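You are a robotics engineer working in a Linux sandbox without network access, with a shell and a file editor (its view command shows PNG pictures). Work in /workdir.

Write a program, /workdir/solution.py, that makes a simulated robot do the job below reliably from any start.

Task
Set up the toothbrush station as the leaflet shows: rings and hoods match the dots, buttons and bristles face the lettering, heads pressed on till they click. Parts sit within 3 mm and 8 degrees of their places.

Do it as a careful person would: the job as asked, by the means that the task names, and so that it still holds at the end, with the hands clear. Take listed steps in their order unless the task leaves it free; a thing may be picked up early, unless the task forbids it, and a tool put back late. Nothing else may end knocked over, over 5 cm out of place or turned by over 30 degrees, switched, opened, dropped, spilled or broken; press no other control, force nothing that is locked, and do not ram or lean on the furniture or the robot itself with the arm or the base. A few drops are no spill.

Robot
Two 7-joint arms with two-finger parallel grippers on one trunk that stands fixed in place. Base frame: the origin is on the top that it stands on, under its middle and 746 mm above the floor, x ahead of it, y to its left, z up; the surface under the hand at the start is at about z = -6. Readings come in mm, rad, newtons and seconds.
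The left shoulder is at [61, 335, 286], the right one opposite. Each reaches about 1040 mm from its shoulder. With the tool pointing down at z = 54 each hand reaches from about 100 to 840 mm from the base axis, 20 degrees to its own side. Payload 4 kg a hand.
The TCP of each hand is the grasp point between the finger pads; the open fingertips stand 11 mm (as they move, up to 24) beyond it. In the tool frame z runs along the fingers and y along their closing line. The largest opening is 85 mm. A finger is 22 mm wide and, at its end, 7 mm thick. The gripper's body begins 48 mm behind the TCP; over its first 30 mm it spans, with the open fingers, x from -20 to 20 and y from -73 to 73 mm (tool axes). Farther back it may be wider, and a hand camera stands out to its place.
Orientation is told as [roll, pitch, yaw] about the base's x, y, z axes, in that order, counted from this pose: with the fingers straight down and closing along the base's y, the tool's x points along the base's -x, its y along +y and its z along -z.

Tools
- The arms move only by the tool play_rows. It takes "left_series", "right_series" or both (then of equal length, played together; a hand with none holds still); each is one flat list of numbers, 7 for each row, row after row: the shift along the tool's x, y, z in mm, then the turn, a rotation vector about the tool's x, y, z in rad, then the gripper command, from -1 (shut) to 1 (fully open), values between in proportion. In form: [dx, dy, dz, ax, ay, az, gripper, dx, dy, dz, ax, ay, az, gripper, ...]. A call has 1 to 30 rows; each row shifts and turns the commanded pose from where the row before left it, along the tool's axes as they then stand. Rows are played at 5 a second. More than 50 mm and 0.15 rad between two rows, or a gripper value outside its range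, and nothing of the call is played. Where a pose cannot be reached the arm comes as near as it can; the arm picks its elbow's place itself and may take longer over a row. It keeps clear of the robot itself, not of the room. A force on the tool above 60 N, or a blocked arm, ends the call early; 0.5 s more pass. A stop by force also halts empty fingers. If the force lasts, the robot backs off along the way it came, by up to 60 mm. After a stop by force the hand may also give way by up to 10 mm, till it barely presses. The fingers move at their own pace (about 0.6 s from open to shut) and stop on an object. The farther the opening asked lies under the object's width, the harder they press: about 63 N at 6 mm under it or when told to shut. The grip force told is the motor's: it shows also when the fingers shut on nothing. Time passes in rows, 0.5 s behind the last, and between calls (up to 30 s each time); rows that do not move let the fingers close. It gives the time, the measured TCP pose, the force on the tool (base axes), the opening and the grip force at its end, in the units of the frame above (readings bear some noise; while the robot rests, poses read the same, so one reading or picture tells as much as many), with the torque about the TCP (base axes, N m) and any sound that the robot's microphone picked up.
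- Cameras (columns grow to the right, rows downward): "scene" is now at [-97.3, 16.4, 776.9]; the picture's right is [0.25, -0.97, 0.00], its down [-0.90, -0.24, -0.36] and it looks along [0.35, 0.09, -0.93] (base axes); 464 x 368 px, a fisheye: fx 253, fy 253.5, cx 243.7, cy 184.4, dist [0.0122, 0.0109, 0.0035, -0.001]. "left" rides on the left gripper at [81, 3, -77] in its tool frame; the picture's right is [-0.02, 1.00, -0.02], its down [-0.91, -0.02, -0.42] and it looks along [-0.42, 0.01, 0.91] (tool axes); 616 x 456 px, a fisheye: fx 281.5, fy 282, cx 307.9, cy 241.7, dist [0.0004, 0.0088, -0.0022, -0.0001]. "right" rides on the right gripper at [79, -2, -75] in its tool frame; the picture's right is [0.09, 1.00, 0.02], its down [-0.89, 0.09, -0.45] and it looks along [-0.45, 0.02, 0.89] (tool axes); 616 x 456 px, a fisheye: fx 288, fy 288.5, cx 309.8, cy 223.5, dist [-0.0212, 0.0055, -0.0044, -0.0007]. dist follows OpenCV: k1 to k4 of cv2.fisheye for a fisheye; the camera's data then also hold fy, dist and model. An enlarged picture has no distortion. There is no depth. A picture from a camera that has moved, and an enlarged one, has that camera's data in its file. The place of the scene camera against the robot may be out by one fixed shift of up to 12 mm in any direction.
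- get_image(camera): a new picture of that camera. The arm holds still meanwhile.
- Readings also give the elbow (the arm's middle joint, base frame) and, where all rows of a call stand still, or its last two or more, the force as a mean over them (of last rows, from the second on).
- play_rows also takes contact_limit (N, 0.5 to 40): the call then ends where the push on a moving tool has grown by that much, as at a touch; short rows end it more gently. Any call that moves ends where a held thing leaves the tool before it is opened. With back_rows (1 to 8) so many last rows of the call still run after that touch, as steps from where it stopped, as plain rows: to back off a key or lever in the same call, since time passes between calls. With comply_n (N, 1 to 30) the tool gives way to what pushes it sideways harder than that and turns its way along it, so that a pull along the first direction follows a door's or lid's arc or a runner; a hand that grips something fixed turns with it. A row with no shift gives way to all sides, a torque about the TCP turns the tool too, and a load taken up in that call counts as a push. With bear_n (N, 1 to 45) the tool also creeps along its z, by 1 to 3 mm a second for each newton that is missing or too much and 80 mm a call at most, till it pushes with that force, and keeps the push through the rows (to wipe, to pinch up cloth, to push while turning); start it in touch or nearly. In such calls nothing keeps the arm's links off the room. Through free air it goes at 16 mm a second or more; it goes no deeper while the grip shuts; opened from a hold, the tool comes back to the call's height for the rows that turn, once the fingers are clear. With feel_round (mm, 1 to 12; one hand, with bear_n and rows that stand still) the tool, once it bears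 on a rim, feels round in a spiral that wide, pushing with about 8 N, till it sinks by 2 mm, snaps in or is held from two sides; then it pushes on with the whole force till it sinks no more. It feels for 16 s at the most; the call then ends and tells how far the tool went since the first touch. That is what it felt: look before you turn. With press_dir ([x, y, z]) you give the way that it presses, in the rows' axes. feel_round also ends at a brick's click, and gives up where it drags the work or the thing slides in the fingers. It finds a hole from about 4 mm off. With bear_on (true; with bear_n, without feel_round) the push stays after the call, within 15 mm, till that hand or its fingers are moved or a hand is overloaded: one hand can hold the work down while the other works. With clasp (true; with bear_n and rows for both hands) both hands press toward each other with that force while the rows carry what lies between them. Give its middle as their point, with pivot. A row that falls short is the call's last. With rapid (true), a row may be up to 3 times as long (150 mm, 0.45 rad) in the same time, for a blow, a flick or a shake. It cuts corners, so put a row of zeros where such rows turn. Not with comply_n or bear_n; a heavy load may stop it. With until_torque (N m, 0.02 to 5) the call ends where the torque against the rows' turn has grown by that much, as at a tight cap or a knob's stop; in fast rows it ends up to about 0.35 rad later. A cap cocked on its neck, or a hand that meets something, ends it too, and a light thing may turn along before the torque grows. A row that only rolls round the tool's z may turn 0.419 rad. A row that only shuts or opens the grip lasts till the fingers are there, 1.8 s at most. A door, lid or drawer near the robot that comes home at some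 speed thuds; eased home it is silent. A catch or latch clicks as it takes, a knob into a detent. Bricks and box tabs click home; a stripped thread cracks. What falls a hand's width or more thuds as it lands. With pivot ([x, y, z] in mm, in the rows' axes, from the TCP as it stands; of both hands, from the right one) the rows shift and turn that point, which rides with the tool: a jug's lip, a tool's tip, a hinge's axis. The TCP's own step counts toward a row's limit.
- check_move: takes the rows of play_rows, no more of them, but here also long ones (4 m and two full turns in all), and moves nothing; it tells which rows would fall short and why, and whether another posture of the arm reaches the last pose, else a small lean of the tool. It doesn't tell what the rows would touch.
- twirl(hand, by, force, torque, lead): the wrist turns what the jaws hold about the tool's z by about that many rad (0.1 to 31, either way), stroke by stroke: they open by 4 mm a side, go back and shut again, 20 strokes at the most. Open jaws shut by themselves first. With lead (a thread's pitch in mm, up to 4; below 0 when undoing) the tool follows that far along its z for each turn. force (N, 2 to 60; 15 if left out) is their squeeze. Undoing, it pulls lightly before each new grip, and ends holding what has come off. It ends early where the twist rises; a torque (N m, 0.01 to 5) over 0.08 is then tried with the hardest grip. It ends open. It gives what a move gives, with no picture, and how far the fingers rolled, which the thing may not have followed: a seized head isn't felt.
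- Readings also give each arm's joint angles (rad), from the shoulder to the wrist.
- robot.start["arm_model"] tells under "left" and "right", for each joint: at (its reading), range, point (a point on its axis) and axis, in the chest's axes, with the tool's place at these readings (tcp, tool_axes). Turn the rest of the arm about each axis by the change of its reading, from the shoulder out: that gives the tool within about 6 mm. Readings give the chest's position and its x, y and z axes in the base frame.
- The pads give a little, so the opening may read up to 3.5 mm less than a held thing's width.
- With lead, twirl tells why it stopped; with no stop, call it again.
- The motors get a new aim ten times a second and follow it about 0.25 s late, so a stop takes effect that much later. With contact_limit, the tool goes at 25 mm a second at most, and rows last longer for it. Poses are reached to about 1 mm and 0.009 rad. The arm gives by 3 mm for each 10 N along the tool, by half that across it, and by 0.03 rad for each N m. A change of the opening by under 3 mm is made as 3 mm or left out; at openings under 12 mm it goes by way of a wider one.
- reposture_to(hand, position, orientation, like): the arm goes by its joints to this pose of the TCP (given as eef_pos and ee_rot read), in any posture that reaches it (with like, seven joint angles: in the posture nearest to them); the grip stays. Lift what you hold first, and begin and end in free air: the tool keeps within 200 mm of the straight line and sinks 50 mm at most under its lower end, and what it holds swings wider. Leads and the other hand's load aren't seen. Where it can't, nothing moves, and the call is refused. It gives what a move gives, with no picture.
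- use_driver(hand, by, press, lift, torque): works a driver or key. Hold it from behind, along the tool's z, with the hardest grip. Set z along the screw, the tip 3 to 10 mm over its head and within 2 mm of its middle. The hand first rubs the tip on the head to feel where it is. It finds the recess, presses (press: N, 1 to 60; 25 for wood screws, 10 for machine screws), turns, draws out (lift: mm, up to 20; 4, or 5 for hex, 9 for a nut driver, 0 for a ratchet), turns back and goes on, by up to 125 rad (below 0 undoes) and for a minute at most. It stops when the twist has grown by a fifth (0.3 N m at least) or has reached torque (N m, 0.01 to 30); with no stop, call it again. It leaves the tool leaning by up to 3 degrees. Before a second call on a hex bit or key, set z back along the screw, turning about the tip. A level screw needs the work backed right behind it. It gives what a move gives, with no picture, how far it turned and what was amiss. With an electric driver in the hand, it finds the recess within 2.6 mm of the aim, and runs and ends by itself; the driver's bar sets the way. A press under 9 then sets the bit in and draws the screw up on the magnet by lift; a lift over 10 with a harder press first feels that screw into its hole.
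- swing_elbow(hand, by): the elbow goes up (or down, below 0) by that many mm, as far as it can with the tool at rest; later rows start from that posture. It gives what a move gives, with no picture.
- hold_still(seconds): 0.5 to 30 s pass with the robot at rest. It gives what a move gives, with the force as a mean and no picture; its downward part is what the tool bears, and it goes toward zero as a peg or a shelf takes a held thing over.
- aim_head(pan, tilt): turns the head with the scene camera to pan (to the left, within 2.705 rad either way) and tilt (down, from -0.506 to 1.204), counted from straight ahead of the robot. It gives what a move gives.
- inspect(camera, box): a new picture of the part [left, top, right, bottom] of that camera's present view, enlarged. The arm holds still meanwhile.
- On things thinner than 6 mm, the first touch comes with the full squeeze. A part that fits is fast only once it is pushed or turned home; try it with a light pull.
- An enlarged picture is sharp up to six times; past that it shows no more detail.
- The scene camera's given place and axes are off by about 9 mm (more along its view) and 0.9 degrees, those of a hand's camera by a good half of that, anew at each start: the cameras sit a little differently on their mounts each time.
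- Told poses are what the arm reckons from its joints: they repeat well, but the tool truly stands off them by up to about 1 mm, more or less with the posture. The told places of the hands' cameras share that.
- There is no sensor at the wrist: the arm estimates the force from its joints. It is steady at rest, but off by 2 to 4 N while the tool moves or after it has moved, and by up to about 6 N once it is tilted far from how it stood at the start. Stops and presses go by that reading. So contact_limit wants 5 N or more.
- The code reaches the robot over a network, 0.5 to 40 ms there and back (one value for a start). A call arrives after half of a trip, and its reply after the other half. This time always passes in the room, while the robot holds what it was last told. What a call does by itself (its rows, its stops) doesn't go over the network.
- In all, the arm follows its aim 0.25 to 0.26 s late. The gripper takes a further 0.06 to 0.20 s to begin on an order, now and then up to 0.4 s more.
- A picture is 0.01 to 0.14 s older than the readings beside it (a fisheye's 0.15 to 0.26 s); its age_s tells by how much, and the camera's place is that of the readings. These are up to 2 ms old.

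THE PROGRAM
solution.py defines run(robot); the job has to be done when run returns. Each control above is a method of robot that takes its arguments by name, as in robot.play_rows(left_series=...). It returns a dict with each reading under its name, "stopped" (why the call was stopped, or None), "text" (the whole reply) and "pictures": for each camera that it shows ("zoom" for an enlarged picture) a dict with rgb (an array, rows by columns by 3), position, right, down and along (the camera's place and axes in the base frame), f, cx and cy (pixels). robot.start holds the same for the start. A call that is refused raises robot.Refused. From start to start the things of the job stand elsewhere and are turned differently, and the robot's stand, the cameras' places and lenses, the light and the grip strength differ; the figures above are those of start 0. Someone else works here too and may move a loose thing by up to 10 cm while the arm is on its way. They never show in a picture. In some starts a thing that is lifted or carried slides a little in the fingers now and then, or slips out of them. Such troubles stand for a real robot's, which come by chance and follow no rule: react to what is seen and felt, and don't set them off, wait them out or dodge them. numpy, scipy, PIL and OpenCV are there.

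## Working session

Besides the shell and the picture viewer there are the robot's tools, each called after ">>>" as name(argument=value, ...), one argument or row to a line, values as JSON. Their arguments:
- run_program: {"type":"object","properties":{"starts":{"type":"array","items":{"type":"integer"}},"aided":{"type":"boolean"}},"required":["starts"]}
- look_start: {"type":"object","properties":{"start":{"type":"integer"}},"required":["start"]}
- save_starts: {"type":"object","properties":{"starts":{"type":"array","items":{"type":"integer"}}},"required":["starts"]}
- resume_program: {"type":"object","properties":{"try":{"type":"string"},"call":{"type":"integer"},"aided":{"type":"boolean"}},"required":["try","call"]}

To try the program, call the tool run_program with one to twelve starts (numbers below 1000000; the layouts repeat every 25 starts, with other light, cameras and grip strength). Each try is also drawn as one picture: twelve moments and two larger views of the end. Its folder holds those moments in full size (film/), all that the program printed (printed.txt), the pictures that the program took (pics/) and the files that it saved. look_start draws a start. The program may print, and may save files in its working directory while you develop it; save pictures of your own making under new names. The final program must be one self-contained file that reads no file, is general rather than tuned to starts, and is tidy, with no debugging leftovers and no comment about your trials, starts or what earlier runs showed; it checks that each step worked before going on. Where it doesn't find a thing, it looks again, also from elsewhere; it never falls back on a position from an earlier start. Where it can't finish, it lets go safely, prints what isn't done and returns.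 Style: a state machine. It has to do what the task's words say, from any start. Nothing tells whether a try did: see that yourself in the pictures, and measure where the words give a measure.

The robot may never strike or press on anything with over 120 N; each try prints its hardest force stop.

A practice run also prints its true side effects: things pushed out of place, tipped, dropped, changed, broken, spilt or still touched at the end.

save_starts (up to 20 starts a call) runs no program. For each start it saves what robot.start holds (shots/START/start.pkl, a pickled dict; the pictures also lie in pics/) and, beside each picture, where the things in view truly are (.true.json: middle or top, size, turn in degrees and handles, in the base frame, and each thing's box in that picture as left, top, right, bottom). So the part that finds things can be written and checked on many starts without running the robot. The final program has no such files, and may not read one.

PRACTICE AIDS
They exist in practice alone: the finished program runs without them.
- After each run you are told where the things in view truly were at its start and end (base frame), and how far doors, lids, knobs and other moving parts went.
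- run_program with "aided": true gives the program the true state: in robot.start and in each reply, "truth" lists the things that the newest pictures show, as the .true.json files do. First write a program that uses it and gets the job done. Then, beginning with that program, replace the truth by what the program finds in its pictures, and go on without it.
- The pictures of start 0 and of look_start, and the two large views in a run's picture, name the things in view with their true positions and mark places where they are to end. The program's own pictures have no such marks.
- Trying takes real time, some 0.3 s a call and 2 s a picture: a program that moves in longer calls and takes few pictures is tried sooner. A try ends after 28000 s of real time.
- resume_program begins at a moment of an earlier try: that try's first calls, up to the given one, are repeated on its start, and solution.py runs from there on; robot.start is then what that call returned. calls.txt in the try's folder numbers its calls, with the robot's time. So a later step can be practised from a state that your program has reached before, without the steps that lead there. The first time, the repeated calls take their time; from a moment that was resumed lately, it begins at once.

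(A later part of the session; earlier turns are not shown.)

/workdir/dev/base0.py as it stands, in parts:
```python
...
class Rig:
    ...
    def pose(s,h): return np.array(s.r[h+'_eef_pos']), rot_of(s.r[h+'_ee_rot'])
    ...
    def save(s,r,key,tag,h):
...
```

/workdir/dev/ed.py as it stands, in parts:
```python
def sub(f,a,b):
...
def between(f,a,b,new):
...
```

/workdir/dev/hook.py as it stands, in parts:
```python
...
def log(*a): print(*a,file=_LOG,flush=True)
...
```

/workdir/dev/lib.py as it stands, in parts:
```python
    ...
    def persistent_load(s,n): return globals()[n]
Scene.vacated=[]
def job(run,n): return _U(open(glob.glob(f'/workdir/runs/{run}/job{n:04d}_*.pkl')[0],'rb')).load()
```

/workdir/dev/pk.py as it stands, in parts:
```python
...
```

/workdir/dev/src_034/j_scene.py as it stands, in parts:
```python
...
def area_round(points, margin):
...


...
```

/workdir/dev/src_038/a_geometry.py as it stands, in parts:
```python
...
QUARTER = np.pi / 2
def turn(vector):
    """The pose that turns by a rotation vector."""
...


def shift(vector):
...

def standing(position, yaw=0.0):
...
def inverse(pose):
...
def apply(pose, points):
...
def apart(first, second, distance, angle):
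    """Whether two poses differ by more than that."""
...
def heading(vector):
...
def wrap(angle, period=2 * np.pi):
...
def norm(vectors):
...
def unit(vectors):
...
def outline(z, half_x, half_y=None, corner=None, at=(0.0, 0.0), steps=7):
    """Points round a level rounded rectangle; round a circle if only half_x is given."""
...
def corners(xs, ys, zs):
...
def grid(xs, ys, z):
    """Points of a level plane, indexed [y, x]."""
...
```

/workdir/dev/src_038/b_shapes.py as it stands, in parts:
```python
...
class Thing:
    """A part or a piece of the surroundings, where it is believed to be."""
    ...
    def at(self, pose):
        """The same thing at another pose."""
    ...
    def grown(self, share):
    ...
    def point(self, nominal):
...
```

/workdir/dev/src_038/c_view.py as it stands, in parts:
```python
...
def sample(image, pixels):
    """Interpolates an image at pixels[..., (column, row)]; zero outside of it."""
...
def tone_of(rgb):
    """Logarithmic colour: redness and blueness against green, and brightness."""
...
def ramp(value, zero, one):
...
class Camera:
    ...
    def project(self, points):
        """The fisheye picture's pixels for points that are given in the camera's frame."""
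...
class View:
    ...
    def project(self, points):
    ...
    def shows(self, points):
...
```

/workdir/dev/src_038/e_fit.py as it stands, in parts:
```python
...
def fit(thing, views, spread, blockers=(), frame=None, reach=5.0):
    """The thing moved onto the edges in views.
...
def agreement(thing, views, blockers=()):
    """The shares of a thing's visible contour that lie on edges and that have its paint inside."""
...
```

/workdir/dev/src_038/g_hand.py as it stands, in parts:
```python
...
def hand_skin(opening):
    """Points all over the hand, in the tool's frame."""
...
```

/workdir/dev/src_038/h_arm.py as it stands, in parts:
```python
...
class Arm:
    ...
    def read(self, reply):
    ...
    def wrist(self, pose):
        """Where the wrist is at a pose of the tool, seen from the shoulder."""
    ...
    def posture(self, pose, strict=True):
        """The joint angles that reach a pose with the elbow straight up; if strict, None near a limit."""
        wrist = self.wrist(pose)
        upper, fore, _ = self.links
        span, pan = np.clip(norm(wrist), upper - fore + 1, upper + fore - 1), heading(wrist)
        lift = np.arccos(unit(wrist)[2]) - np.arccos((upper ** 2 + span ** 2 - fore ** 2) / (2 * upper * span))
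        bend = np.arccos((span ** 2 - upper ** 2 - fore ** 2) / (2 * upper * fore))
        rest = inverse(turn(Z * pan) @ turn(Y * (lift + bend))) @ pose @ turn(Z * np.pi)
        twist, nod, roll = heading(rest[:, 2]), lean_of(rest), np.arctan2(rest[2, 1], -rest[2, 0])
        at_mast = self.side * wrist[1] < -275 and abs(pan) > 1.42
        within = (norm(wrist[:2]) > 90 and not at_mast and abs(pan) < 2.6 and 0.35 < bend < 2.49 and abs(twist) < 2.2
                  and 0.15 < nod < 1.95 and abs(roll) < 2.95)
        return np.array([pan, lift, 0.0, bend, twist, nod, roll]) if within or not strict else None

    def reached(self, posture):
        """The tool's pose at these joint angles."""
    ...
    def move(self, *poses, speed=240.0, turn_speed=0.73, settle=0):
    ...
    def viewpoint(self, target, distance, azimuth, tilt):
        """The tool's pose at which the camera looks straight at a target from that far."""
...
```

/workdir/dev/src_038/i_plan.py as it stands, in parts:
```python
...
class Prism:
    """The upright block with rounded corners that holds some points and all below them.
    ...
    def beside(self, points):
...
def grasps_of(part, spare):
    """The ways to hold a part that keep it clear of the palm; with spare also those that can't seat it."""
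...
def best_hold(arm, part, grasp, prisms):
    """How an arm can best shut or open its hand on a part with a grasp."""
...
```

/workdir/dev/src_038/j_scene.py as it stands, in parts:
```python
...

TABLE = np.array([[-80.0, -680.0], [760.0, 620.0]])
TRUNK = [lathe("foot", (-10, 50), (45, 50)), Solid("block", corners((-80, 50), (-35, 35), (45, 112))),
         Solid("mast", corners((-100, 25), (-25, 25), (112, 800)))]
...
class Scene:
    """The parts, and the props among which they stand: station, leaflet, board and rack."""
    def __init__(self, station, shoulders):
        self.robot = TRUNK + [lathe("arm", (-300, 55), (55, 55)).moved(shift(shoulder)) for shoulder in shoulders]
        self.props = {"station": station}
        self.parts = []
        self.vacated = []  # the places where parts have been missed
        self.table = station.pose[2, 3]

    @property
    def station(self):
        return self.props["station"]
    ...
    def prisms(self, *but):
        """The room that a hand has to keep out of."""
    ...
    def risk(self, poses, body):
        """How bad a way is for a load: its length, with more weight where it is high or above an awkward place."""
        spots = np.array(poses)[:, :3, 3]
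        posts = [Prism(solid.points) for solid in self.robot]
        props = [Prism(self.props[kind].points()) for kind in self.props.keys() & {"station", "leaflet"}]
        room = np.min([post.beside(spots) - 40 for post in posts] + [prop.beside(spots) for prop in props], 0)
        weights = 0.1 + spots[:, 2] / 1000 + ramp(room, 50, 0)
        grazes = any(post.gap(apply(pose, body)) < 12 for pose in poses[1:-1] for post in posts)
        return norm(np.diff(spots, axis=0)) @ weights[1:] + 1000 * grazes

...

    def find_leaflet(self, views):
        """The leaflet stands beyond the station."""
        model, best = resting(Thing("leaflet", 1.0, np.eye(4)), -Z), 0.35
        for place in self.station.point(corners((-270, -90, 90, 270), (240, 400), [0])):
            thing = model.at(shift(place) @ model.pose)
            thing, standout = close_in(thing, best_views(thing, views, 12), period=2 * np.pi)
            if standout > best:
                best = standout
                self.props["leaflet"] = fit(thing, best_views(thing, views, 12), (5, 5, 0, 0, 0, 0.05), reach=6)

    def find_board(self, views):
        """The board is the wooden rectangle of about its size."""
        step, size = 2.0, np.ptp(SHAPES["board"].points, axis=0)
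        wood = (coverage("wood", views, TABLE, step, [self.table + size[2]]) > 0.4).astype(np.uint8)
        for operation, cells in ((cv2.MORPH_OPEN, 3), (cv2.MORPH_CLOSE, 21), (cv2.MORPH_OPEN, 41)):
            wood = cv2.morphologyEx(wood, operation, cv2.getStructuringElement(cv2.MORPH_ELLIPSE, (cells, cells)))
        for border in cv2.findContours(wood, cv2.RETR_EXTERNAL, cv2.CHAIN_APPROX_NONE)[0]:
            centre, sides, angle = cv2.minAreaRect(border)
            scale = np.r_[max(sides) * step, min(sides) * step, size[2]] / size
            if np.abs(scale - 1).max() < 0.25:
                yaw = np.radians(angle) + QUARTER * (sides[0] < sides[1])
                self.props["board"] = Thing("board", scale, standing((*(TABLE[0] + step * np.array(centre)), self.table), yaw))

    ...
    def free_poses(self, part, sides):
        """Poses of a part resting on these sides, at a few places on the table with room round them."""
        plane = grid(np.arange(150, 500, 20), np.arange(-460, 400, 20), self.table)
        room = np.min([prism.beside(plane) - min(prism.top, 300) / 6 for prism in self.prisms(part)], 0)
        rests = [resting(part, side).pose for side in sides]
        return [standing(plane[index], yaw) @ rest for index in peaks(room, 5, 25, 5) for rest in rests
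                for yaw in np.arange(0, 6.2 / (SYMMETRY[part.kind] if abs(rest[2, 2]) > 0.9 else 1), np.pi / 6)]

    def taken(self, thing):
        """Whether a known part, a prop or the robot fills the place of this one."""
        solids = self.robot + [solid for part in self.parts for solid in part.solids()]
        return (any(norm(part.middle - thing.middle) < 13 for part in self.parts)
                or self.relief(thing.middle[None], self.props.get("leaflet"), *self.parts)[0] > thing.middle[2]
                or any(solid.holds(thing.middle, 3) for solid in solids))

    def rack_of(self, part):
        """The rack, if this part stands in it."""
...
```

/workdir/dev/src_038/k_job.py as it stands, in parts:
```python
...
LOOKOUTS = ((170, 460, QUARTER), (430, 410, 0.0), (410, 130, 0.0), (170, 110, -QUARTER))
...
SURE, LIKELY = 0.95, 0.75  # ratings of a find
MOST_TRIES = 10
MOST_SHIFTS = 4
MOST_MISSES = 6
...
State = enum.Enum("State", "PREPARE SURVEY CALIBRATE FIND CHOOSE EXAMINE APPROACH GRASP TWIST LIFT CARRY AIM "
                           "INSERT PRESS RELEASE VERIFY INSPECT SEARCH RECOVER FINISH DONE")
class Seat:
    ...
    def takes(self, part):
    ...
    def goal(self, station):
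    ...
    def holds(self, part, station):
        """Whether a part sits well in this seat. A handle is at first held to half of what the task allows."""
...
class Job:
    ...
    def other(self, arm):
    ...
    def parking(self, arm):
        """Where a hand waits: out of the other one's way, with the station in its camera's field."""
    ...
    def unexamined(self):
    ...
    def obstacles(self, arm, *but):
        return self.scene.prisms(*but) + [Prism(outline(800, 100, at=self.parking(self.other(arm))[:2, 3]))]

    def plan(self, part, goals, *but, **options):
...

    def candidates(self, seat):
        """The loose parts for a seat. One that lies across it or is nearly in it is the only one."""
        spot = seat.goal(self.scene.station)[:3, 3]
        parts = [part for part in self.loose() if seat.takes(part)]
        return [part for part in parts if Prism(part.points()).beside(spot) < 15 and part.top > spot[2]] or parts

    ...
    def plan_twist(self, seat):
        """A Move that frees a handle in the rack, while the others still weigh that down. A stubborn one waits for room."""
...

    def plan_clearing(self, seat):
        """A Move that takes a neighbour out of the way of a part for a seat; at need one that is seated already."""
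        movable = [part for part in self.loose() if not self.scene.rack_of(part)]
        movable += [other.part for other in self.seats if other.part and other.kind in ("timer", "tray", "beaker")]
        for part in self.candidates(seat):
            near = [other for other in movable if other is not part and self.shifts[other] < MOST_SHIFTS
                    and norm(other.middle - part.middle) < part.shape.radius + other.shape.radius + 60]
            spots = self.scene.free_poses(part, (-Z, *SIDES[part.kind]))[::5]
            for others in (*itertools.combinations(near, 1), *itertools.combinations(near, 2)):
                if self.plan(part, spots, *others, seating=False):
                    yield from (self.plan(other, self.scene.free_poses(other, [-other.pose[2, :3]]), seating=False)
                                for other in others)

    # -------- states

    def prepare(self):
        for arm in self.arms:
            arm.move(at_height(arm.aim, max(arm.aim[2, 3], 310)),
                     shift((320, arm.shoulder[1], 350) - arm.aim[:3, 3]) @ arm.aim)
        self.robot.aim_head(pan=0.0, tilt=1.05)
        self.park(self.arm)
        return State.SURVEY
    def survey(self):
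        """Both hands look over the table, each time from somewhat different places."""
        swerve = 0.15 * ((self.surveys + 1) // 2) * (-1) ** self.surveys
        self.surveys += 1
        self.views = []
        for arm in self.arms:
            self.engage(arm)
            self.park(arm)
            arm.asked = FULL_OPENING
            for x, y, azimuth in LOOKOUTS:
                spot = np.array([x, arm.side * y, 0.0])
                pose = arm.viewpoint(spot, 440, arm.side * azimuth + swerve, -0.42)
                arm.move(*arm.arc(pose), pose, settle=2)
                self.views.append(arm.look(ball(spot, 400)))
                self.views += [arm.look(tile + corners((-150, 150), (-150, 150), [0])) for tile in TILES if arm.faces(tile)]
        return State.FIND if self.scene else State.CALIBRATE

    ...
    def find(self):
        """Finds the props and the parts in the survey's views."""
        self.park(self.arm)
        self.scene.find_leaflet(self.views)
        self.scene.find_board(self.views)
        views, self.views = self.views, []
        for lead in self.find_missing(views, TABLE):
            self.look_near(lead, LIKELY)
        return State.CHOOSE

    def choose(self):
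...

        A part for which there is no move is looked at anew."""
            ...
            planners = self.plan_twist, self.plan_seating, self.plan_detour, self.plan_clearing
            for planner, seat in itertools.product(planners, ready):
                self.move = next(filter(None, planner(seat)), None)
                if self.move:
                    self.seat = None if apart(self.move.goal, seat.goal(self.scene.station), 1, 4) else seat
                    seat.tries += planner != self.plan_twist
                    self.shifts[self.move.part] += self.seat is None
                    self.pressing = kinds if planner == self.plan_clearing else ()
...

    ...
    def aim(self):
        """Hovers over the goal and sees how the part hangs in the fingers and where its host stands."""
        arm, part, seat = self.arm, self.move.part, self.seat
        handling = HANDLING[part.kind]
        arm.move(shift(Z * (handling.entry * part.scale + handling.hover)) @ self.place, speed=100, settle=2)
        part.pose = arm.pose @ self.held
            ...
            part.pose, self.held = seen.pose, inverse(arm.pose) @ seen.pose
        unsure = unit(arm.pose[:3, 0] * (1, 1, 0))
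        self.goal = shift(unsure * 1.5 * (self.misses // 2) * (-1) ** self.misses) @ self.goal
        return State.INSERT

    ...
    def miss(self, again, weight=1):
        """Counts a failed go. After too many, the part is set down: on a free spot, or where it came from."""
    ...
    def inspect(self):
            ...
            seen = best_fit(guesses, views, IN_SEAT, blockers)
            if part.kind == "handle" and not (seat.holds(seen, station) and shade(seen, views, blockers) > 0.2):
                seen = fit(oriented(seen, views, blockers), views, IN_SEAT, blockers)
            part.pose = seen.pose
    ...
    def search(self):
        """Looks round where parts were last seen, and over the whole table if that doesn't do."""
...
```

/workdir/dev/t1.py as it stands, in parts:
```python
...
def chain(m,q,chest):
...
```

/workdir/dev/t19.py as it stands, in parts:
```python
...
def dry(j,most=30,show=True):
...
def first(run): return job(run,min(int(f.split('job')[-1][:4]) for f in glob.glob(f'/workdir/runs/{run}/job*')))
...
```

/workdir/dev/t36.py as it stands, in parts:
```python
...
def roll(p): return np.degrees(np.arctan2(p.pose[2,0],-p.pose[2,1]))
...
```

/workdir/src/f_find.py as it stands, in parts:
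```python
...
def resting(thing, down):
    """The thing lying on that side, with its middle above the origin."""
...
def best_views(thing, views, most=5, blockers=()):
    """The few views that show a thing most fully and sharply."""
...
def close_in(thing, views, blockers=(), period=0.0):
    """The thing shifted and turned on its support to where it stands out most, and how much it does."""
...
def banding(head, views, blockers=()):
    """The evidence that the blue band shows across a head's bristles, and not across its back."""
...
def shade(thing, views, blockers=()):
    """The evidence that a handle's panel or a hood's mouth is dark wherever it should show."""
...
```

View /tmp/a.png

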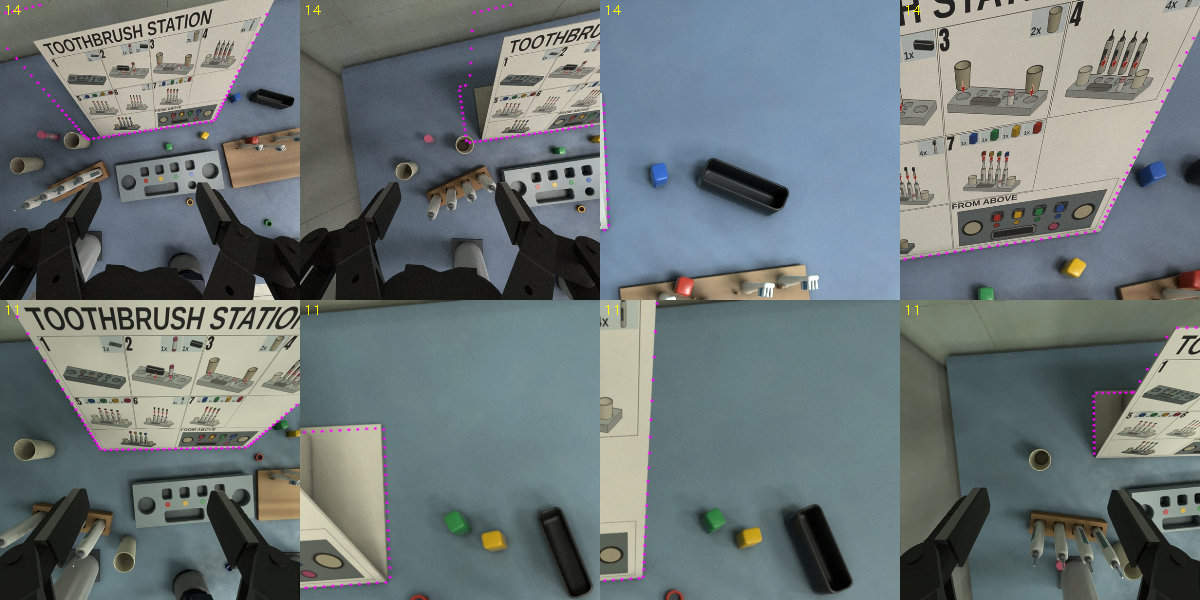

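```bash
cd /workdir/dev && python - <<'E'
from ed import *
between('src/j_scene.py','    def find_leaflet(','    def find_board(','''    def find_top(self, views):
        """The table's top is the rectangle of one tint round the station. Walls may stand at all but its near edge."""
        step, area = 8.0, area_round(TABLE, 300)
        plane = grid(*(np.arange(low, high, step) for low, high in area.T), self.table)
        tints = np.array([(tone_of(sample(view.rgb, view.project(plane))) - view.camera.white)[..., :2] for view in views])
        seen = np.array([view.shows(plane) for view in views])
        own = np.median(tints[seen & (norm(plane - self.station.middle) < 450)], 0)
        top = (((norm(tints - own) < 0.1) & seen).sum(0) > 0.5 * seen.sum(0)).astype(np.uint8)
        for operation, cells in ((cv2.MORPH_CLOSE, 5), (cv2.MORPH_OPEN, 11)):
            top = cv2.morphologyEx(top, operation, np.ones((cells, cells), np.uint8))
        _, labels, stats, _ = cv2.connectedComponentsWithStats(top)
        points = plane[(top > 0) & (stats[labels, cv2.CC_STAT_AREA] * step ** 2 > 250 ** 2)]
        if len(points) * step ** 2 > 700 ** 2:
            rim = cv2.boxPoints(cv2.minAreaRect(points[:, :2].astype(np.float32)))
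            self.top = Prism(np.column_stack([rim, np.zeros(4)]))
            outward = unit(rim - np.roll(rim, -1, 0))
            edges = [np.vstack([ends, ends + 300 * out]) for *ends, out in zip(rim, np.roll(rim, 1, 0), outward) if out[0] > -0.7]
            self.walls = [Prism(np.column_stack([edge, np.full(4, 800)]), 7) for edge in edges]

    def find_leaflet(self, views):
        """The leaflet stands beyond the station."""
        model = resting(Thing("leaflet", 1.0, np.eye(4)), -Z)
        guesses = [model.at(shift(place) @ model.pose) for place in self.station.point(corners((-270, -90, 90, 270), (240, 400), [0]))]
        rough, standout = max((close_in(guess, best_views(guess, views, 12), period=2 * np.pi) for guess in guesses),
                              key=lambda found: found[1])
        if standout > 0.35:
            views = best_views(rough, views, 12)
            sizes = [rough.grown(share).at(rough.pose @ shift(X * share * end))
                     for share in (0, -0.04, 0.04, -0.08, 0.08, -0.12, 0.12) for end in (-210, 210)]
            self.props["leaflet"] = max((fit(size, views, (5, 5, 0, 0, 0, 0.05), reach=6) for size in sizes),
                                        key=lambda leaflet: agreement(leaflet, views)[0])

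''')
sub('src/j_scene.py','''        self.table = station.pose[2, 3]
''','''        self.table = station.pose[2, 3]
        self.top = Prism(corners(*TABLE.T, [self.table]))
        self.walls = []
''')
E
cat > t40.py <<'E'
from t39 import *
for run in sys.argv[1:]:
    j=first(run); S=j.scene; V=views(run,j); L0=S.props['leaflet']; t=time.time(); S.find_leaflet(V); t1=time.time(); L=S.props['leaflet']; B=best_views(L,V,12); S.top=None; S.find_top(V)
    print(run[9:],'st %.3f'%S.station.scale,'%.3f %.2f -> %.3f %.2f'%(L0.scale,agreement(L0,B)[0],L.scale,agreement(L,B)[0]),'%.0fs'%(t1-t),S.top and (S.top.centre.round(),np.sort(2*S.top.core+2*S.top.corner).round()),'%.1fs'%(time.time()-t1))
E
R="038_start10 038_start11 038_start12 038_start13 038_start14 037_start50 037_start52 037_start55 037_start59 037_start78 037_start81 036_start54 036_start51 036_start57 036_start58 036_start53 036_start56 036_start59 035_start25 035_start27 035_start28 035_start30"; nproc; echo $R | tr ' ' '\n' | xargs -P 4 -n 3 python t40.py
```

```text
2
10 st 1.042 0.953 0.66 -> 0.934 0.71 19s (array([396., -29.]), array([ 902., 1339.])) 0.7s
11 st 1.002 1.040 0.72 -> 1.040 0.72 16s (array([329.,   9.]), array([ 904., 1345.])) 0.8s
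12 st 1.040 1.041 0.77 -> 1.041 0.77 17s (array([379.,  54.]), array([ 931., 1382.])) 0.8s
52 st 0.968 0.961 0.78 -> 0.961 0.78 19s (array([ 348., -119.]), array([ 943., 1377.])) 0.9s
55 st 0.946 1.003 0.81 -> 1.003 0.81 16s (array([351.,  25.]), array([ 898., 1342.])) 0.9s
59 st 1.008 0.983 0.50 -> 1.060 0.65 19s (array([372.,   8.]), array([ 902., 1341.])) 0.5s
13 st 0.951 1.049 0.72 -> 1.049 0.72 19s (array([380.,  94.]), array([ 914., 1342.])) 0.7s
14 st 0.957 1.044 0.54 -> 0.929 0.68 18s (array([377.,  59.]), array([ 902., 1340.])) 0.8s
50 st 1.031 0.963 0.80 -> 0.963 0.80 18s (array([372.,   2.]), array([ 901., 1341.])) 0.6s
78 st 0.929 1.063 0.74 -> 1.063 0.74 20s (array([322., -59.]), array([ 907., 1349.])) 0.7s
81 st 0.950 1.070 0.68 -> 1.070 0.68 17s (array([344., -81.]), array([ 902., 1344.])) 0.3s
54 st 0.955 1.069 0.74 -> 1.069 0.74 19s (array([375., -20.]), array([ 900., 1341.])) 0.6s
30 st 0.946 1.002 0.77 -> 1.002 0.76 18s (array([352.,  25.]), array([ 899., 1340.])) 0.7s
51 st 1.006 0.956 0.86 -> 0.956 0.86 13s (array([ 341., -167.]), array([ 899., 1342.])) 0.7s
57 st 0.975 1.037 0.70 -> 1.037 0.70 14s (array([419., 156.]), array([1215., 1783.])) 0.4s
58 st 0.935 0.987 0.67 -> 1.018 0.79 15s (array([364.,  -0.]), array([ 898., 1339.])) 0.5s
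53 st 0.929 1.059 0.70 -> 1.059 0.70 17s (array([345., -59.]), array([ 972., 1360.])) 0.8s
56 st 0.950 1.069 0.73 -> 1.069 0.73 12s (array([321., -75.]), array([ 946., 1341.])) 0.4s
59 st 1.008 0.988 0.60 -> 1.059 0.75 12s (array([371.,   8.]), array([ 900., 1340.])) 0.2s
25 st 1.029 0.961 0.85 -> 0.961 0.85 18s (array([490.,  -5.]), array([1139., 1340.])) 0.9s
27 st 0.969 0.961 0.75 -> 0.961 0.75 13s (array([ 373., -108.]), array([ 988., 1343.])) 0.4s
28 st 0.929 1.061 0.67 -> 1.063 0.65 11s (array([324., -57.]), array([ 906., 1341.])) 0.2s
```

```bash
cd /workdir/dev && python - <<'E'
from ed import *
between('src/j_scene.py','    def find_top(','    def find_leaflet(','''    def find_top(self, views):
        """The table's top is the rectangle of one tint round the station. Walls may stand at all but its near edge."""
        step, area = 10.0, area_round(TABLE, 350)
        plane = grid(*(np.arange(low, high, step) for low, high in area.T), self.table)
        tints = np.array([(tone_of(sample(view.rgb, view.project(plane))) - view.camera.white)[..., :2] for view in views])
        seen = np.array([view.shows(plane) for view in views])
        own = np.median(tints[seen & (norm(plane - self.station.middle) < 450)], 0)
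        votes = np.float32((ramp(norm(tints - own), 0.14, 0.02) * seen).sum(0) / (seen.sum(0) + 0.1))
        turns = [turn(Z * yaw) for yaw in np.arange(-0.6, 0.6, 0.01)]
        scores = np.array([cv2.blur(sample(votes, (apply(turned, plane)[..., :2] - area[0]) / step),
                                    [round(2 * half / step) for half in TOP_HALVES]) for turned in turns])
        which, *cell = np.unravel_index(scores.argmax(), scores.shape)
        pose, (x, y) = turns[which] @ shift(plane[tuple(cell)] - (X + Y) * step / 2), TOP_HALVES
        self.top, *self.walls = (Prism(apply(pose, corners(xs, ys, [800]))) for xs, ys in (
            ((-x, x), (-y, y)), ((x, 2 * x), (-y, y)), ((-x, x), (y, 2 * y)), ((-x, x), (-y, -2 * y))))

''')
sub('src/j_scene.py','''TABLE = np.array([[-80.0, -680.0], [760.0, 620.0]])
''','''TABLE = np.array([[-80.0, -680.0], [760.0, 680.0]])  # the area in which parts are looked for
TOP_HALVES = (450, 670)
''')
sub('src/j_scene.py','''        """Whether a known part, a prop or the robot fills the place of this one."""
        solids = self.robot + [solid for part in self.parts for solid in part.solids()]
        return (any(norm(part.middle - thing.middle) < 13 for part in self.parts)
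''','''        """Whether a thing's place is off the table, or filled by a known part, a prop or the robot."""
        solids = self.robot + [solid for part in self.parts for solid in part.solids()]
        return (self.top.beside(thing.middle) > -20 or any(norm(part.middle - thing.middle) < 13 for part in self.parts)
''')
sub('src/j_scene.py','''        posts = [Prism(solid.points) for solid in self.robot]
''','''        posts = [Prism(solid.points) for solid in self.robot] + self.walls
''')
sub('src/j_scene.py','''for prism in self.prisms(part)], 0)''','''for prism in self.prisms(part) + self.walls], 0)''')
sub('src/k_job.py','''        return self.scene.prisms(*but) + [Prism(outline(800, 100, at=self.parking(self.other(arm))[:2, 3]))]
''','''        parked = Prism(outline(800, 100, at=self.parking(self.other(arm))[:2, 3]))
        return self.scene.prisms(*but) + self.scene.walls + [parked]
''')
sub('src/k_job.py','''        self.scene.find_leaflet(self.views)
''','''        self.scene.find_top(self.views)
        self.scene.find_leaflet(self.views)
''')
E
cat > t40.py <<'E'
from t39 import *
for run in sys.argv[1:]:
    j=first(run); S=j.scene; V=views(run,j); t1=time.time(); S.find_top(V); s=''
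    for arm in j.arms:
        P=[j.parking(arm)]+[arm.viewpoint(np.array([x,arm.side*y,0.]),440,arm.side*a+w,-0.42) for x,y,a in LOOKOUTS[:2] for w in (0,-.45,.45)]
        s+=' '+str([int(min(w.beside(apply(p,hand_skin(85))).min() for w in S.walls)) for p in P])
    print(run[9:],S.top.centre.round(),'%.0f'%np.degrees(wrap(heading(S.top.axes[:,0]),QUARTER)),'part',int(max(S.top.beside(p.middle) for p in S.parts)),'col',int(S.walls[1].beside(j.arms[0].shoulder)),s)
E
R="038_start10 038_start11 038_start12 038_start13 038_start14 037_start50 037_start52 037_start55 037_start59 037_start78 037_start81 036_start54 036_start51 036_start57 036_start58 036_start53 035_start25 035_start27"; echo $R | tr ' ' '\n' | xargs -P 2 -n 9 python t40.py
```

```text
10 [398. -31.] 3 part -213 col 289  [121, 171, 152, 177, 124, 63, 162] [156, 247, 251, 233, 196, 229, 152]
11 [326.  11.] 6 part -113 col 323  [139, 166, 162, 167, 197, 150, 214] [142, 224, 211, 225, 184, 220, 136]
12 [361.  64.] 5 part -232 col 380  [176, 208, 210, 204, 258, 216, 268] [162, 141, 139, 136, 115, 141, 77]
13 [385.  93.] -13 part -146 col 510  [243, 302, 300, 308, 273, 265, 289] [155, 60, 57, 60, 105, 129, 39]
14 [381.  59.] 8 part -190 col 356  [166, 238, 244, 223, 270, 202, 299] [148, 179, 180, 169, 116, 150, 79]
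50 [366.   3.] -3 part -115 col 361  [156, 215, 209, 211, 184, 139, 214] [120, 183, 186, 170, 165, 194, 111]
52 [ 331. -103.] -11 part -194 col 299  [140, 121, 119, 122, 75, 54, 101] [153, 285, 293, 270, 277, 298, 206]
55 [354.  26.] 3 part -194 col 349  [140, 206, 202, 201, 213, 160, 237] [136, 176, 162, 183, 180, 203, 136]
59 [375.   8.] 3 part -161 col 329  [136, 193, 179, 197, 171, 118, 201] [140, 179, 182, 171, 164, 184, 132]
78 [321. -57.] -6 part -158 col 310  [144, 131, 120, 140, 98, 72, 119] [135, 266, 265, 253, 236, 276, 167]
81 [346. -81.] -9 part -166 col 309  [142, 165, 176, 145, 137, 94, 171] [145, 220, 209, 232, 267, 256, 248]
54 [374. -18.] 10 part -185 col 271  [141, 131, 127, 132, 168, 110, 188] [149, 213, 203, 226, 230, 240, 217]
51 [ 344. -168.] -9 part -145 col 219  [139, 73, 80, 57, 41, 0, 74] [181, 314, 305, 322, 287, 278, 295]
57 [403. -29.] 8 part -88 col 266  [144, 84, 74, 99, 127, 91, 134] [140, 244, 235, 248, 233, 254, 205]
58 [365.  -0.] 2 part -160 col 327  [150, 177, 172, 174, 183, 134, 205] [126, 210, 206, 203, 180, 211, 133]
53 [321. -57.] -6 part -155 col 310  [144, 131, 128, 130, 120, 92, 139] [135, 233, 235, 225, 237, 262, 182]
25 [366.   3.] -3 part -112 col 361  [156, 157, 146, 169, 159, 142, 166] [120, 195, 202, 175, 151, 187, 94]
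27 [ 331. -103.] -11 part -193 col 299  [140, 148, 148, 141, 87, 53, 124] [153, 276, 285, 261, 276, 289, 210]
```

```bash
cd /workdir/dev && python - <<'E'
from ed import *
between('src/k_job.py','    def plan_clearing(','    # -------- states','''    def plan_aside(self, part):
        """A Move of a part to a free spot. Before a handle leaves the rack, those that jam there are freed."""
        if self.scene.rack_of(part):
            yield from self.plan_twist(next(seat for seat in self.seats if seat.takes(part)))
        yield self.plan(part, self.scene.free_poses(part, [-part.pose[2, :3]]), seating=False)

    def plan_clearing(self, seat):
        """A Move that takes a neighbour out of the way of a part for a seat; at need one that is seated already."""
        seated = [other.part for other in self.seats if other.part and other.kind in ("timer", "tray", "beaker")]
        for part in self.candidates(seat):
            loose = sorted(self.loose(), key=lambda other: -norm(other.middle - part.middle))
            near = [other for other in seated + loose[:-1] if self.shifts[other] < MOST_SHIFTS
                    and norm(other.middle - part.middle) < part.shape.radius + 2 * other.shape.radius + 50]
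            for limit in (EASY, np.inf):
                if self.can_pick(part, limit, *near):
                    for other in list(near):
                        if self.can_pick(part, limit, *(rest for rest in near if rest is not other)):
                            near.remove(other)
                    yield from itertools.chain.from_iterable(map(self.plan_aside, near[::-1]))

    def plan_ahead(self, _):
        """A Move that takes a part from where a hand will hardly get at it once more seats are filled."""
        station, loose = self.scene.station, self.loose()
        for part in loose:
            if Prism(station.points()).beside(part.middle) < 100 and part.bottom < self.scene.table + 4 and self.shifts[part] < 2:
                last = max(index for index, seat in enumerate(self.seats) if seat.kind == part.kind)
                coming = [Prism(solid.points) for seat in self.seats[:last + 1] if not seat.part and self.candidates(seat) != [part]
                          for solid in Thing(seat.kind, station.scale, seat.goal(station)).solids()]
                if coming and any(not self.can_pick(part, limit + 2, *loose, coming=coming) and self.can_pick(part, limit, *loose)
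                                  for limit in (EASY, np.inf)):
                    yield from self.plan_aside(part)

''')
sub('src/k_job.py','''    def candidates(self, seat):''','''    def can_pick(self, part, limit, *but, coming=()):
        """Whether a hand can take a part at a cost under a limit, with some things gone and these prisms added."""
        obstacles = {arm: [*self.obstacles(arm, part, *but), *coming] for arm in self.arms}
        return any(best_hold(arm, part, grasp, obstacles[arm]).cost < limit for grasp in grasps_of(part, True) for arm in self.arms)

    def candidates(self, seat):''')
sub('src/k_job.py','''            for planner, seat in itertools.product(planners, ready):
                self.move = next(filter(None, planner(seat)), None)
                if self.move:
                    self.seat = None if apart(self.move.goal, seat.goal(self.scene.station), 1, 4) else seat
                    seat.tries += planner != self.plan_twist
''','''            for planner, seat in (*zip([self.plan_ahead], ready), *itertools.product(planners, ready)):
                self.move = next(filter(None, planner(seat)), None)
                if self.move and self.move.part in self.unexamined():
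                    return State.EXAMINE
                if self.move:
                    self.seat = None if apart(self.move.goal, seat.goal(self.scene.station), 1, 4) else seat
                    seat.tries += planner in (self.plan_seating, self.plan_detour)
''')
sub('src/k_job.py','''MOST_TRIES = 10
''','''EASY = 6                   # the cost up to which a hold is an easy one
MOST_TRIES = 14
''')
sub('src/k_job.py','''        unsure = unit(arm.pose[:3, 0] * (1, 1, 0))
''','''        if seat and part.kind == "head" and banding(part.at(part.pose @ turn(Z * np.pi)), [own]) > banding(part, [own]) + 0.12:
            return self.miss(State.AIM, MOST_MISSES)
        unsure = unit(arm.pose[:3, 0] * (1, 1, 0))
''')
sub('src/k_job.py','''        """Hovers over the goal and sees how the part hangs in the fingers and where its host stands."""
''','''        """Hovers over the goal and sees how the part hangs in the fingers and where its host stands.

        A head that turns out to face the wrong way is set down again."""
''')
sub('src/k_job.py','''            if part.kind == "handle" and not (seat.holds(seen, station) and shade(seen, views, blockers) > 0.2):
''','''            if (part.kind == "handle" and not (seat.holds(seen, station) and shade(seen, views, blockers) > 0.2)
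                    or part.kind == "head" and banding(seen, views, blockers) < -0.1):
''')
sub('src/k_job.py','''                spot = np.array([x, arm.side * y, 0.0])
''','''                spot = np.array([x, (arm.side + bias) * y, 0.0])
''')
sub('src/k_job.py','''        self.surveys += 1
''','''        bias = self.scene.top.centre[1] / 1000 if self.scene else 0
        self.surveys += 1
''')
s=open('/workdir/dev/lib.py').read()
s=s.replace("Scene.vacated=[]\n","Scene.vacated=[]; Scene.walls=[]; Scene.top=Prism(corners(*TABLE.T,[0]))\n")
open('/workdir/dev/lib.py','w').write(s)
E
cat > t41.py <<'E'
from t39 import *
from t19 import dry
for run in sys.argv[1:]:
    j=first(run); j.scene.find_top(views(run,j)); j.shifts.clear()
    for s in j.seats: s.tries=0
    t=time.time(); out,left=dry(j,45,False)
    print(run[9:],len(out),' '.join('%d:%s'%(i,o) for i,o in enumerate(out) if 'DET' in o or i>2 and 'timer' in o or float(o.split(':')[1][1:].split('/')[0])>11).replace('[0s]',''),'LEFT',left,'%.0fs'%(time.time()-t),flush=True)
E
R="038_start10 038_start11 038_start12 038_start13 038_start14 037_start50 037_start52 037_start55 037_start59 037_start78 037_start81 036_start54 036_start51 036_start57 036_start58 036_start53"; echo $R | tr ' ' '\n' | xargs -P 2 -n 8 python t41.py
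```

```text
10 23 5:TW-handle:l15/0.2,0.2 LEFT [] 16s
59 22  LEFT [] 18s
11 25 4:DET-handle:l7/0.2,0.2[3s](330 300 -4 -90° lean 0) 5:DET-handle:l9/0.2,0.2[3s](370 220 -4 60° lean 0) 6:timer:l11/0.5,0.5[1s] LEFT [] 24s
78 25 1:DET-tray:l21/0.5,0.5[9s](150 100 -3 -60° lean 0) 18:DET-head:r19/0.2,0.3[9s](352 -219 -3 -60° lean 0) LEFT [] 28s
12 24 4:DET-handle:l7/0.0,0.0[3s](150 -140 -7 -90° lean 0) 5:timer:l10/0.5,0.5 LEFT [] 20s
81 24 10:handle:l12/0.6,0.6 17:DET-head:r18/0.5,0.5[5s](148 -180 0 90° lean 0) LEFT [] 19s
13 23 13:DET-ring:r27/0.3,0.3[3s](170 140 -4 0° lean 0) LEFT [] 13s
54 22  LEFT [] 9s
14 24 0:DET-hood:r4/0.0,0.0[1s](490 -180 -4 -90° lean 0) LEFT [] 13s
51 22 15:DET-head:r19/0.2,0.2[6s](372 -461 -3 -120° lean 0) LEFT [] 18s
57 24 7:TW-handle:l12/0.5,0.5 10:handle:l12/0.8,0.8 LEFT [] 9s
50 25 1:DET-tray:l23/0.4,0.4[6s](150 80 -6 -60° lean 0) 18:DET-head:r15/0.0,0.0[7s](490 -238 -6 0° lean 0) LEFT [] 25s
58 24 22:DET-hood:r14/0.0,0.0[2s](490 -460 -6 -30° lean 0) LEFT [] 12s
52 22 11:ring:r17/0.2,0.3 LEFT [] 11s
53 25 1:DET-tray:r22/0.5,0.5[7s](150 100 -2 0° lean 0) 18:DET-head:r20/0.2,0.3[6s](372 -59 -2 -60° lean 0) LEFT [] 22s
55 24 17:head:r12/0.0,0.0 22:DET-hood:r20/0.5,0.5[12s](150 74 2 -90° lean 90) LEFT [] 23s
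```

```bash
cd /workdir/dev && cat > t42.py <<'E'
from lib import *
from t19 import first
import re
j=first('038_start14'); A={a.name[0]:a for a in j.arms}; print(j.arms[0].links)
R=[]
for f in sorted(glob.glob('/workdir/runs/03[2-8]*/log.txt')):
    for l in open(f):
        m=re.search(r'#(\d+) .* ([lr]) \[([^\]]*)\].* q \[([^\]]*)\](.*)',l)
        if not m: continue
        a=A[m.group(2)]; q=np.array(eval(m.group(4)))*a.senses
        e=apply(standing(a.shoulder,q[0])@turn(Y*q[1]),Z*a.links[0]); P=a.reached(q); w=a.wrist(P)+a.shoulder
        R.append((e,w,"robot's body" in m.group(5),f.split('/')[3],m.group(1),m.group(2),m.group(3)))
seen=set()
for r in R:
    k=(r[3],int(r[4])//20)
    if r[2] and k not in seen: seen.add(k); print('HIT e',r[0].round(),'w',r[1].round(),*r[3:])
ok=[r for r in R if not r[2] and r[0][0]<60]
print(); seen=set()
for r in sorted(ok,key=lambda r:abs(r[0][1])):
    k=(r[3],int(r[4])//60)
    if k not in seen and len(seen)<8: seen.add(k); print('ok e',r[0].round(),'w',r[1].round(),*r[3:])
E
python t42.py
```

```text
[420.86 314.46 309.5 ]
HIT e [ 326. -384.  608.] w [ 299. -255.  322.] 032_start30 830 r 128.6, -382.3, 58.0
HIT e [-103. -314.  673.] w [ 197. -398.  631.] 034_start25 910 r 138.8, -351.9, 329.1
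HIT e [-101. -363.  673.] w [ 198. -274.  632.] 034_start25 1052 r 147.0, -326.7, 329.4
HIT e [-91. 394. 673.] w [196. 272. 633.] 034_start27 587 l 149.5, 316.2, 330.0
HIT e [-91. 266. 673.] w [217. 309. 628.] 038_start10 1223 l 158.3, 325.8, 330.7
HIT e [-91. 266. 673.] w [217. 309. 628.] 038_start10 1409 l 157.6, 309.3, 330.4
HIT e [-66. -56. 579.] w [-18. -57. 268.] 038_start14 1025 r 138.4, -132.7, 44.1

ok e [ 50.  -1. 547.] w [-48. 222. 349.] 036_start54 514 r 311.4, 56.5, 152.9
ok e [ 37.   1. 547.] w [316. 101. 442.] 035_start30 461 l 307.6, 92.8, 119.7
ok e [-15.  -9. 547.] w [ 79. -49. 250.] 038_start14 1104 r 139.2, -139.1, 43.8
ok e [-46.  18. 547.] w [-105.  101.  250.] 037_start55 771 l -129.7, 317.6, 47.8
ok e [ 50. -24. 513.] w [ 274. -225.  421.] 036_start53 815 l 304.7, -5.4, 222.9
ok e [ 51.  28. 579.] w [ 137. -127.  319.] 036_start59 959 l 149.9, -138.7, 16.9
ok e [ 51.  28. 579.] w [ 137. -127.  319.] 036_start59 960 l 149.9, -138.6, 16.8
ok e [-37. -44. 579.] w [ 30. -48. 272.] 034_start31 635 r 26.5, -232.1, 38.4
```

```bash
cd /workdir/dev && python - <<'E'
from ed import *
sub('src/h_arm.py','''        at_mast = self.side * wrist[1] < -275 and abs(pan) > 1.42
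''','''        elbow = self.shoulder[:2] + upper * np.sin(lift) * unit(wrist[:2])
        at_mast = self.side * wrist[1] < -275 and abs(pan) > 1.42 or norm(elbow - (-100, 0)) < 90
''')
E
cat > t43.py <<'E'
from t39 import *
# part positions in the table's frame, over the layouts
from PIL import Image
im=np.full((500,700,3),255,np.uint8); col=dict(timer=(255,0,255),tray=(0,0,0),beaker=(200,160,0),handle=(120,120,120),ring=(255,0,0),hood=(0,160,0),head=(0,0,255))
J=[]
for run in "038_start10 038_start11 038_start12 038_start13 038_start14 037_start50 037_start52 037_start55 037_start59 037_start78 037_start81 036_start54 036_start51 036_start57 036_start58".split():
    j=first(run); S=j.scene; S.find_top(views(run,j)); T=standing((*S.top.centre,0),wrap(heading(S.top.axes[:,0]),QUARTER)); J.append((run,T))
    px=lambda P:(np.array([350,250])-apply(inverse(T),P)[...,1::-1]/2).astype(np.int32)
    for t in S.props.values(): cv2.polylines(im,[cv2.convexHull(px(t.points()))],True,(200,200,200),1)
    for t in S.parts: cv2.circle(im,px(t.middle).tolist(),3,col[t.kind],-1)
    for a in j.arms: cv2.circle(im,px(a.shoulder).tolist(),25,(150,220,255),1)
cv2.rectangle(im,(15,25),(685,475),(0,0,0)); Image.fromarray(im).save('/tmp/a.png'); pickle.dump(J,open('tops.pkl','wb'))
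E
python t43.py
```

```text
(no output)
```

View /tmp/a.png

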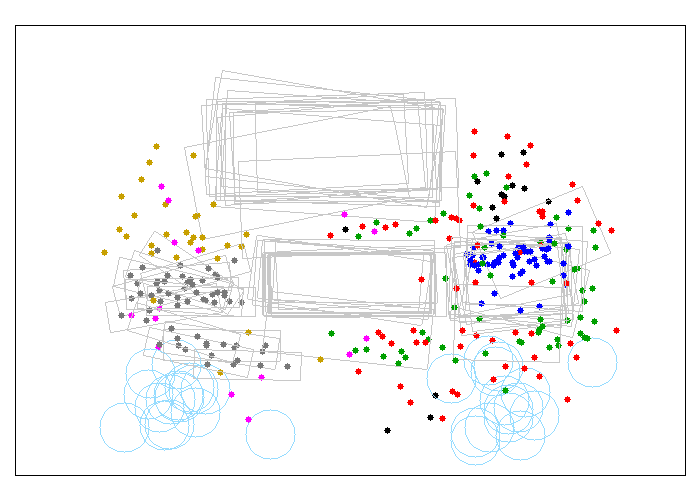

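```bash
cd /workdir && wc -l src/*.py && ls tries 2>/dev/null | tail -5; ls; cat dev/t41.py; cat build.py
```

```text
   133 src/a_geometry.py
   165 src/b_shapes.py
   138 src/c_view.py
   113 src/d_station.py
   168 src/e_fit.py
   244 src/f_find.py
    56 src/g_hand.py
   211 src/h_arm.py
   248 src/i_plan.py
   254 src/j_scene.py
   659 src/k_job.py
  2389 total
build.py
calls.sh
dev
lg.sh
mont.py
pics
rep.py
rep.sh
res.sh
runs
seg.sh
shots
solution.py
src
start0
from t39 import *
from t19 import dry
for run in sys.argv[1:]:
    j=first(run); j.scene.find_top(views(run,j)); j.shifts.clear()
    for s in j.seats: s.tries=0
    t=time.time(); out,left=dry(j,45,False)
    print(run[9:],len(out),' '.join('%d:%s'%(i,o) for i,o in enumerate(out) if 'DET' in o or i>2 and 'timer' in o or float(o.split(':')[1][1:].split('/')[0])>11).replace('[0s]',''),'LEFT',left,'%.0fs'%(time.time()-t),flush=True)
import glob,sys
parts=[open(f).read().rstrip('\n') for f in sorted(glob.glob('/workdir/src/*.py'))+sys.argv[1:]]
open('/workdir/solution.py','w').write('\n\n\n'.join(parts)+'\n')
import runpy
assert callable(runpy.run_path('/workdir/solution.py')['run'])
```

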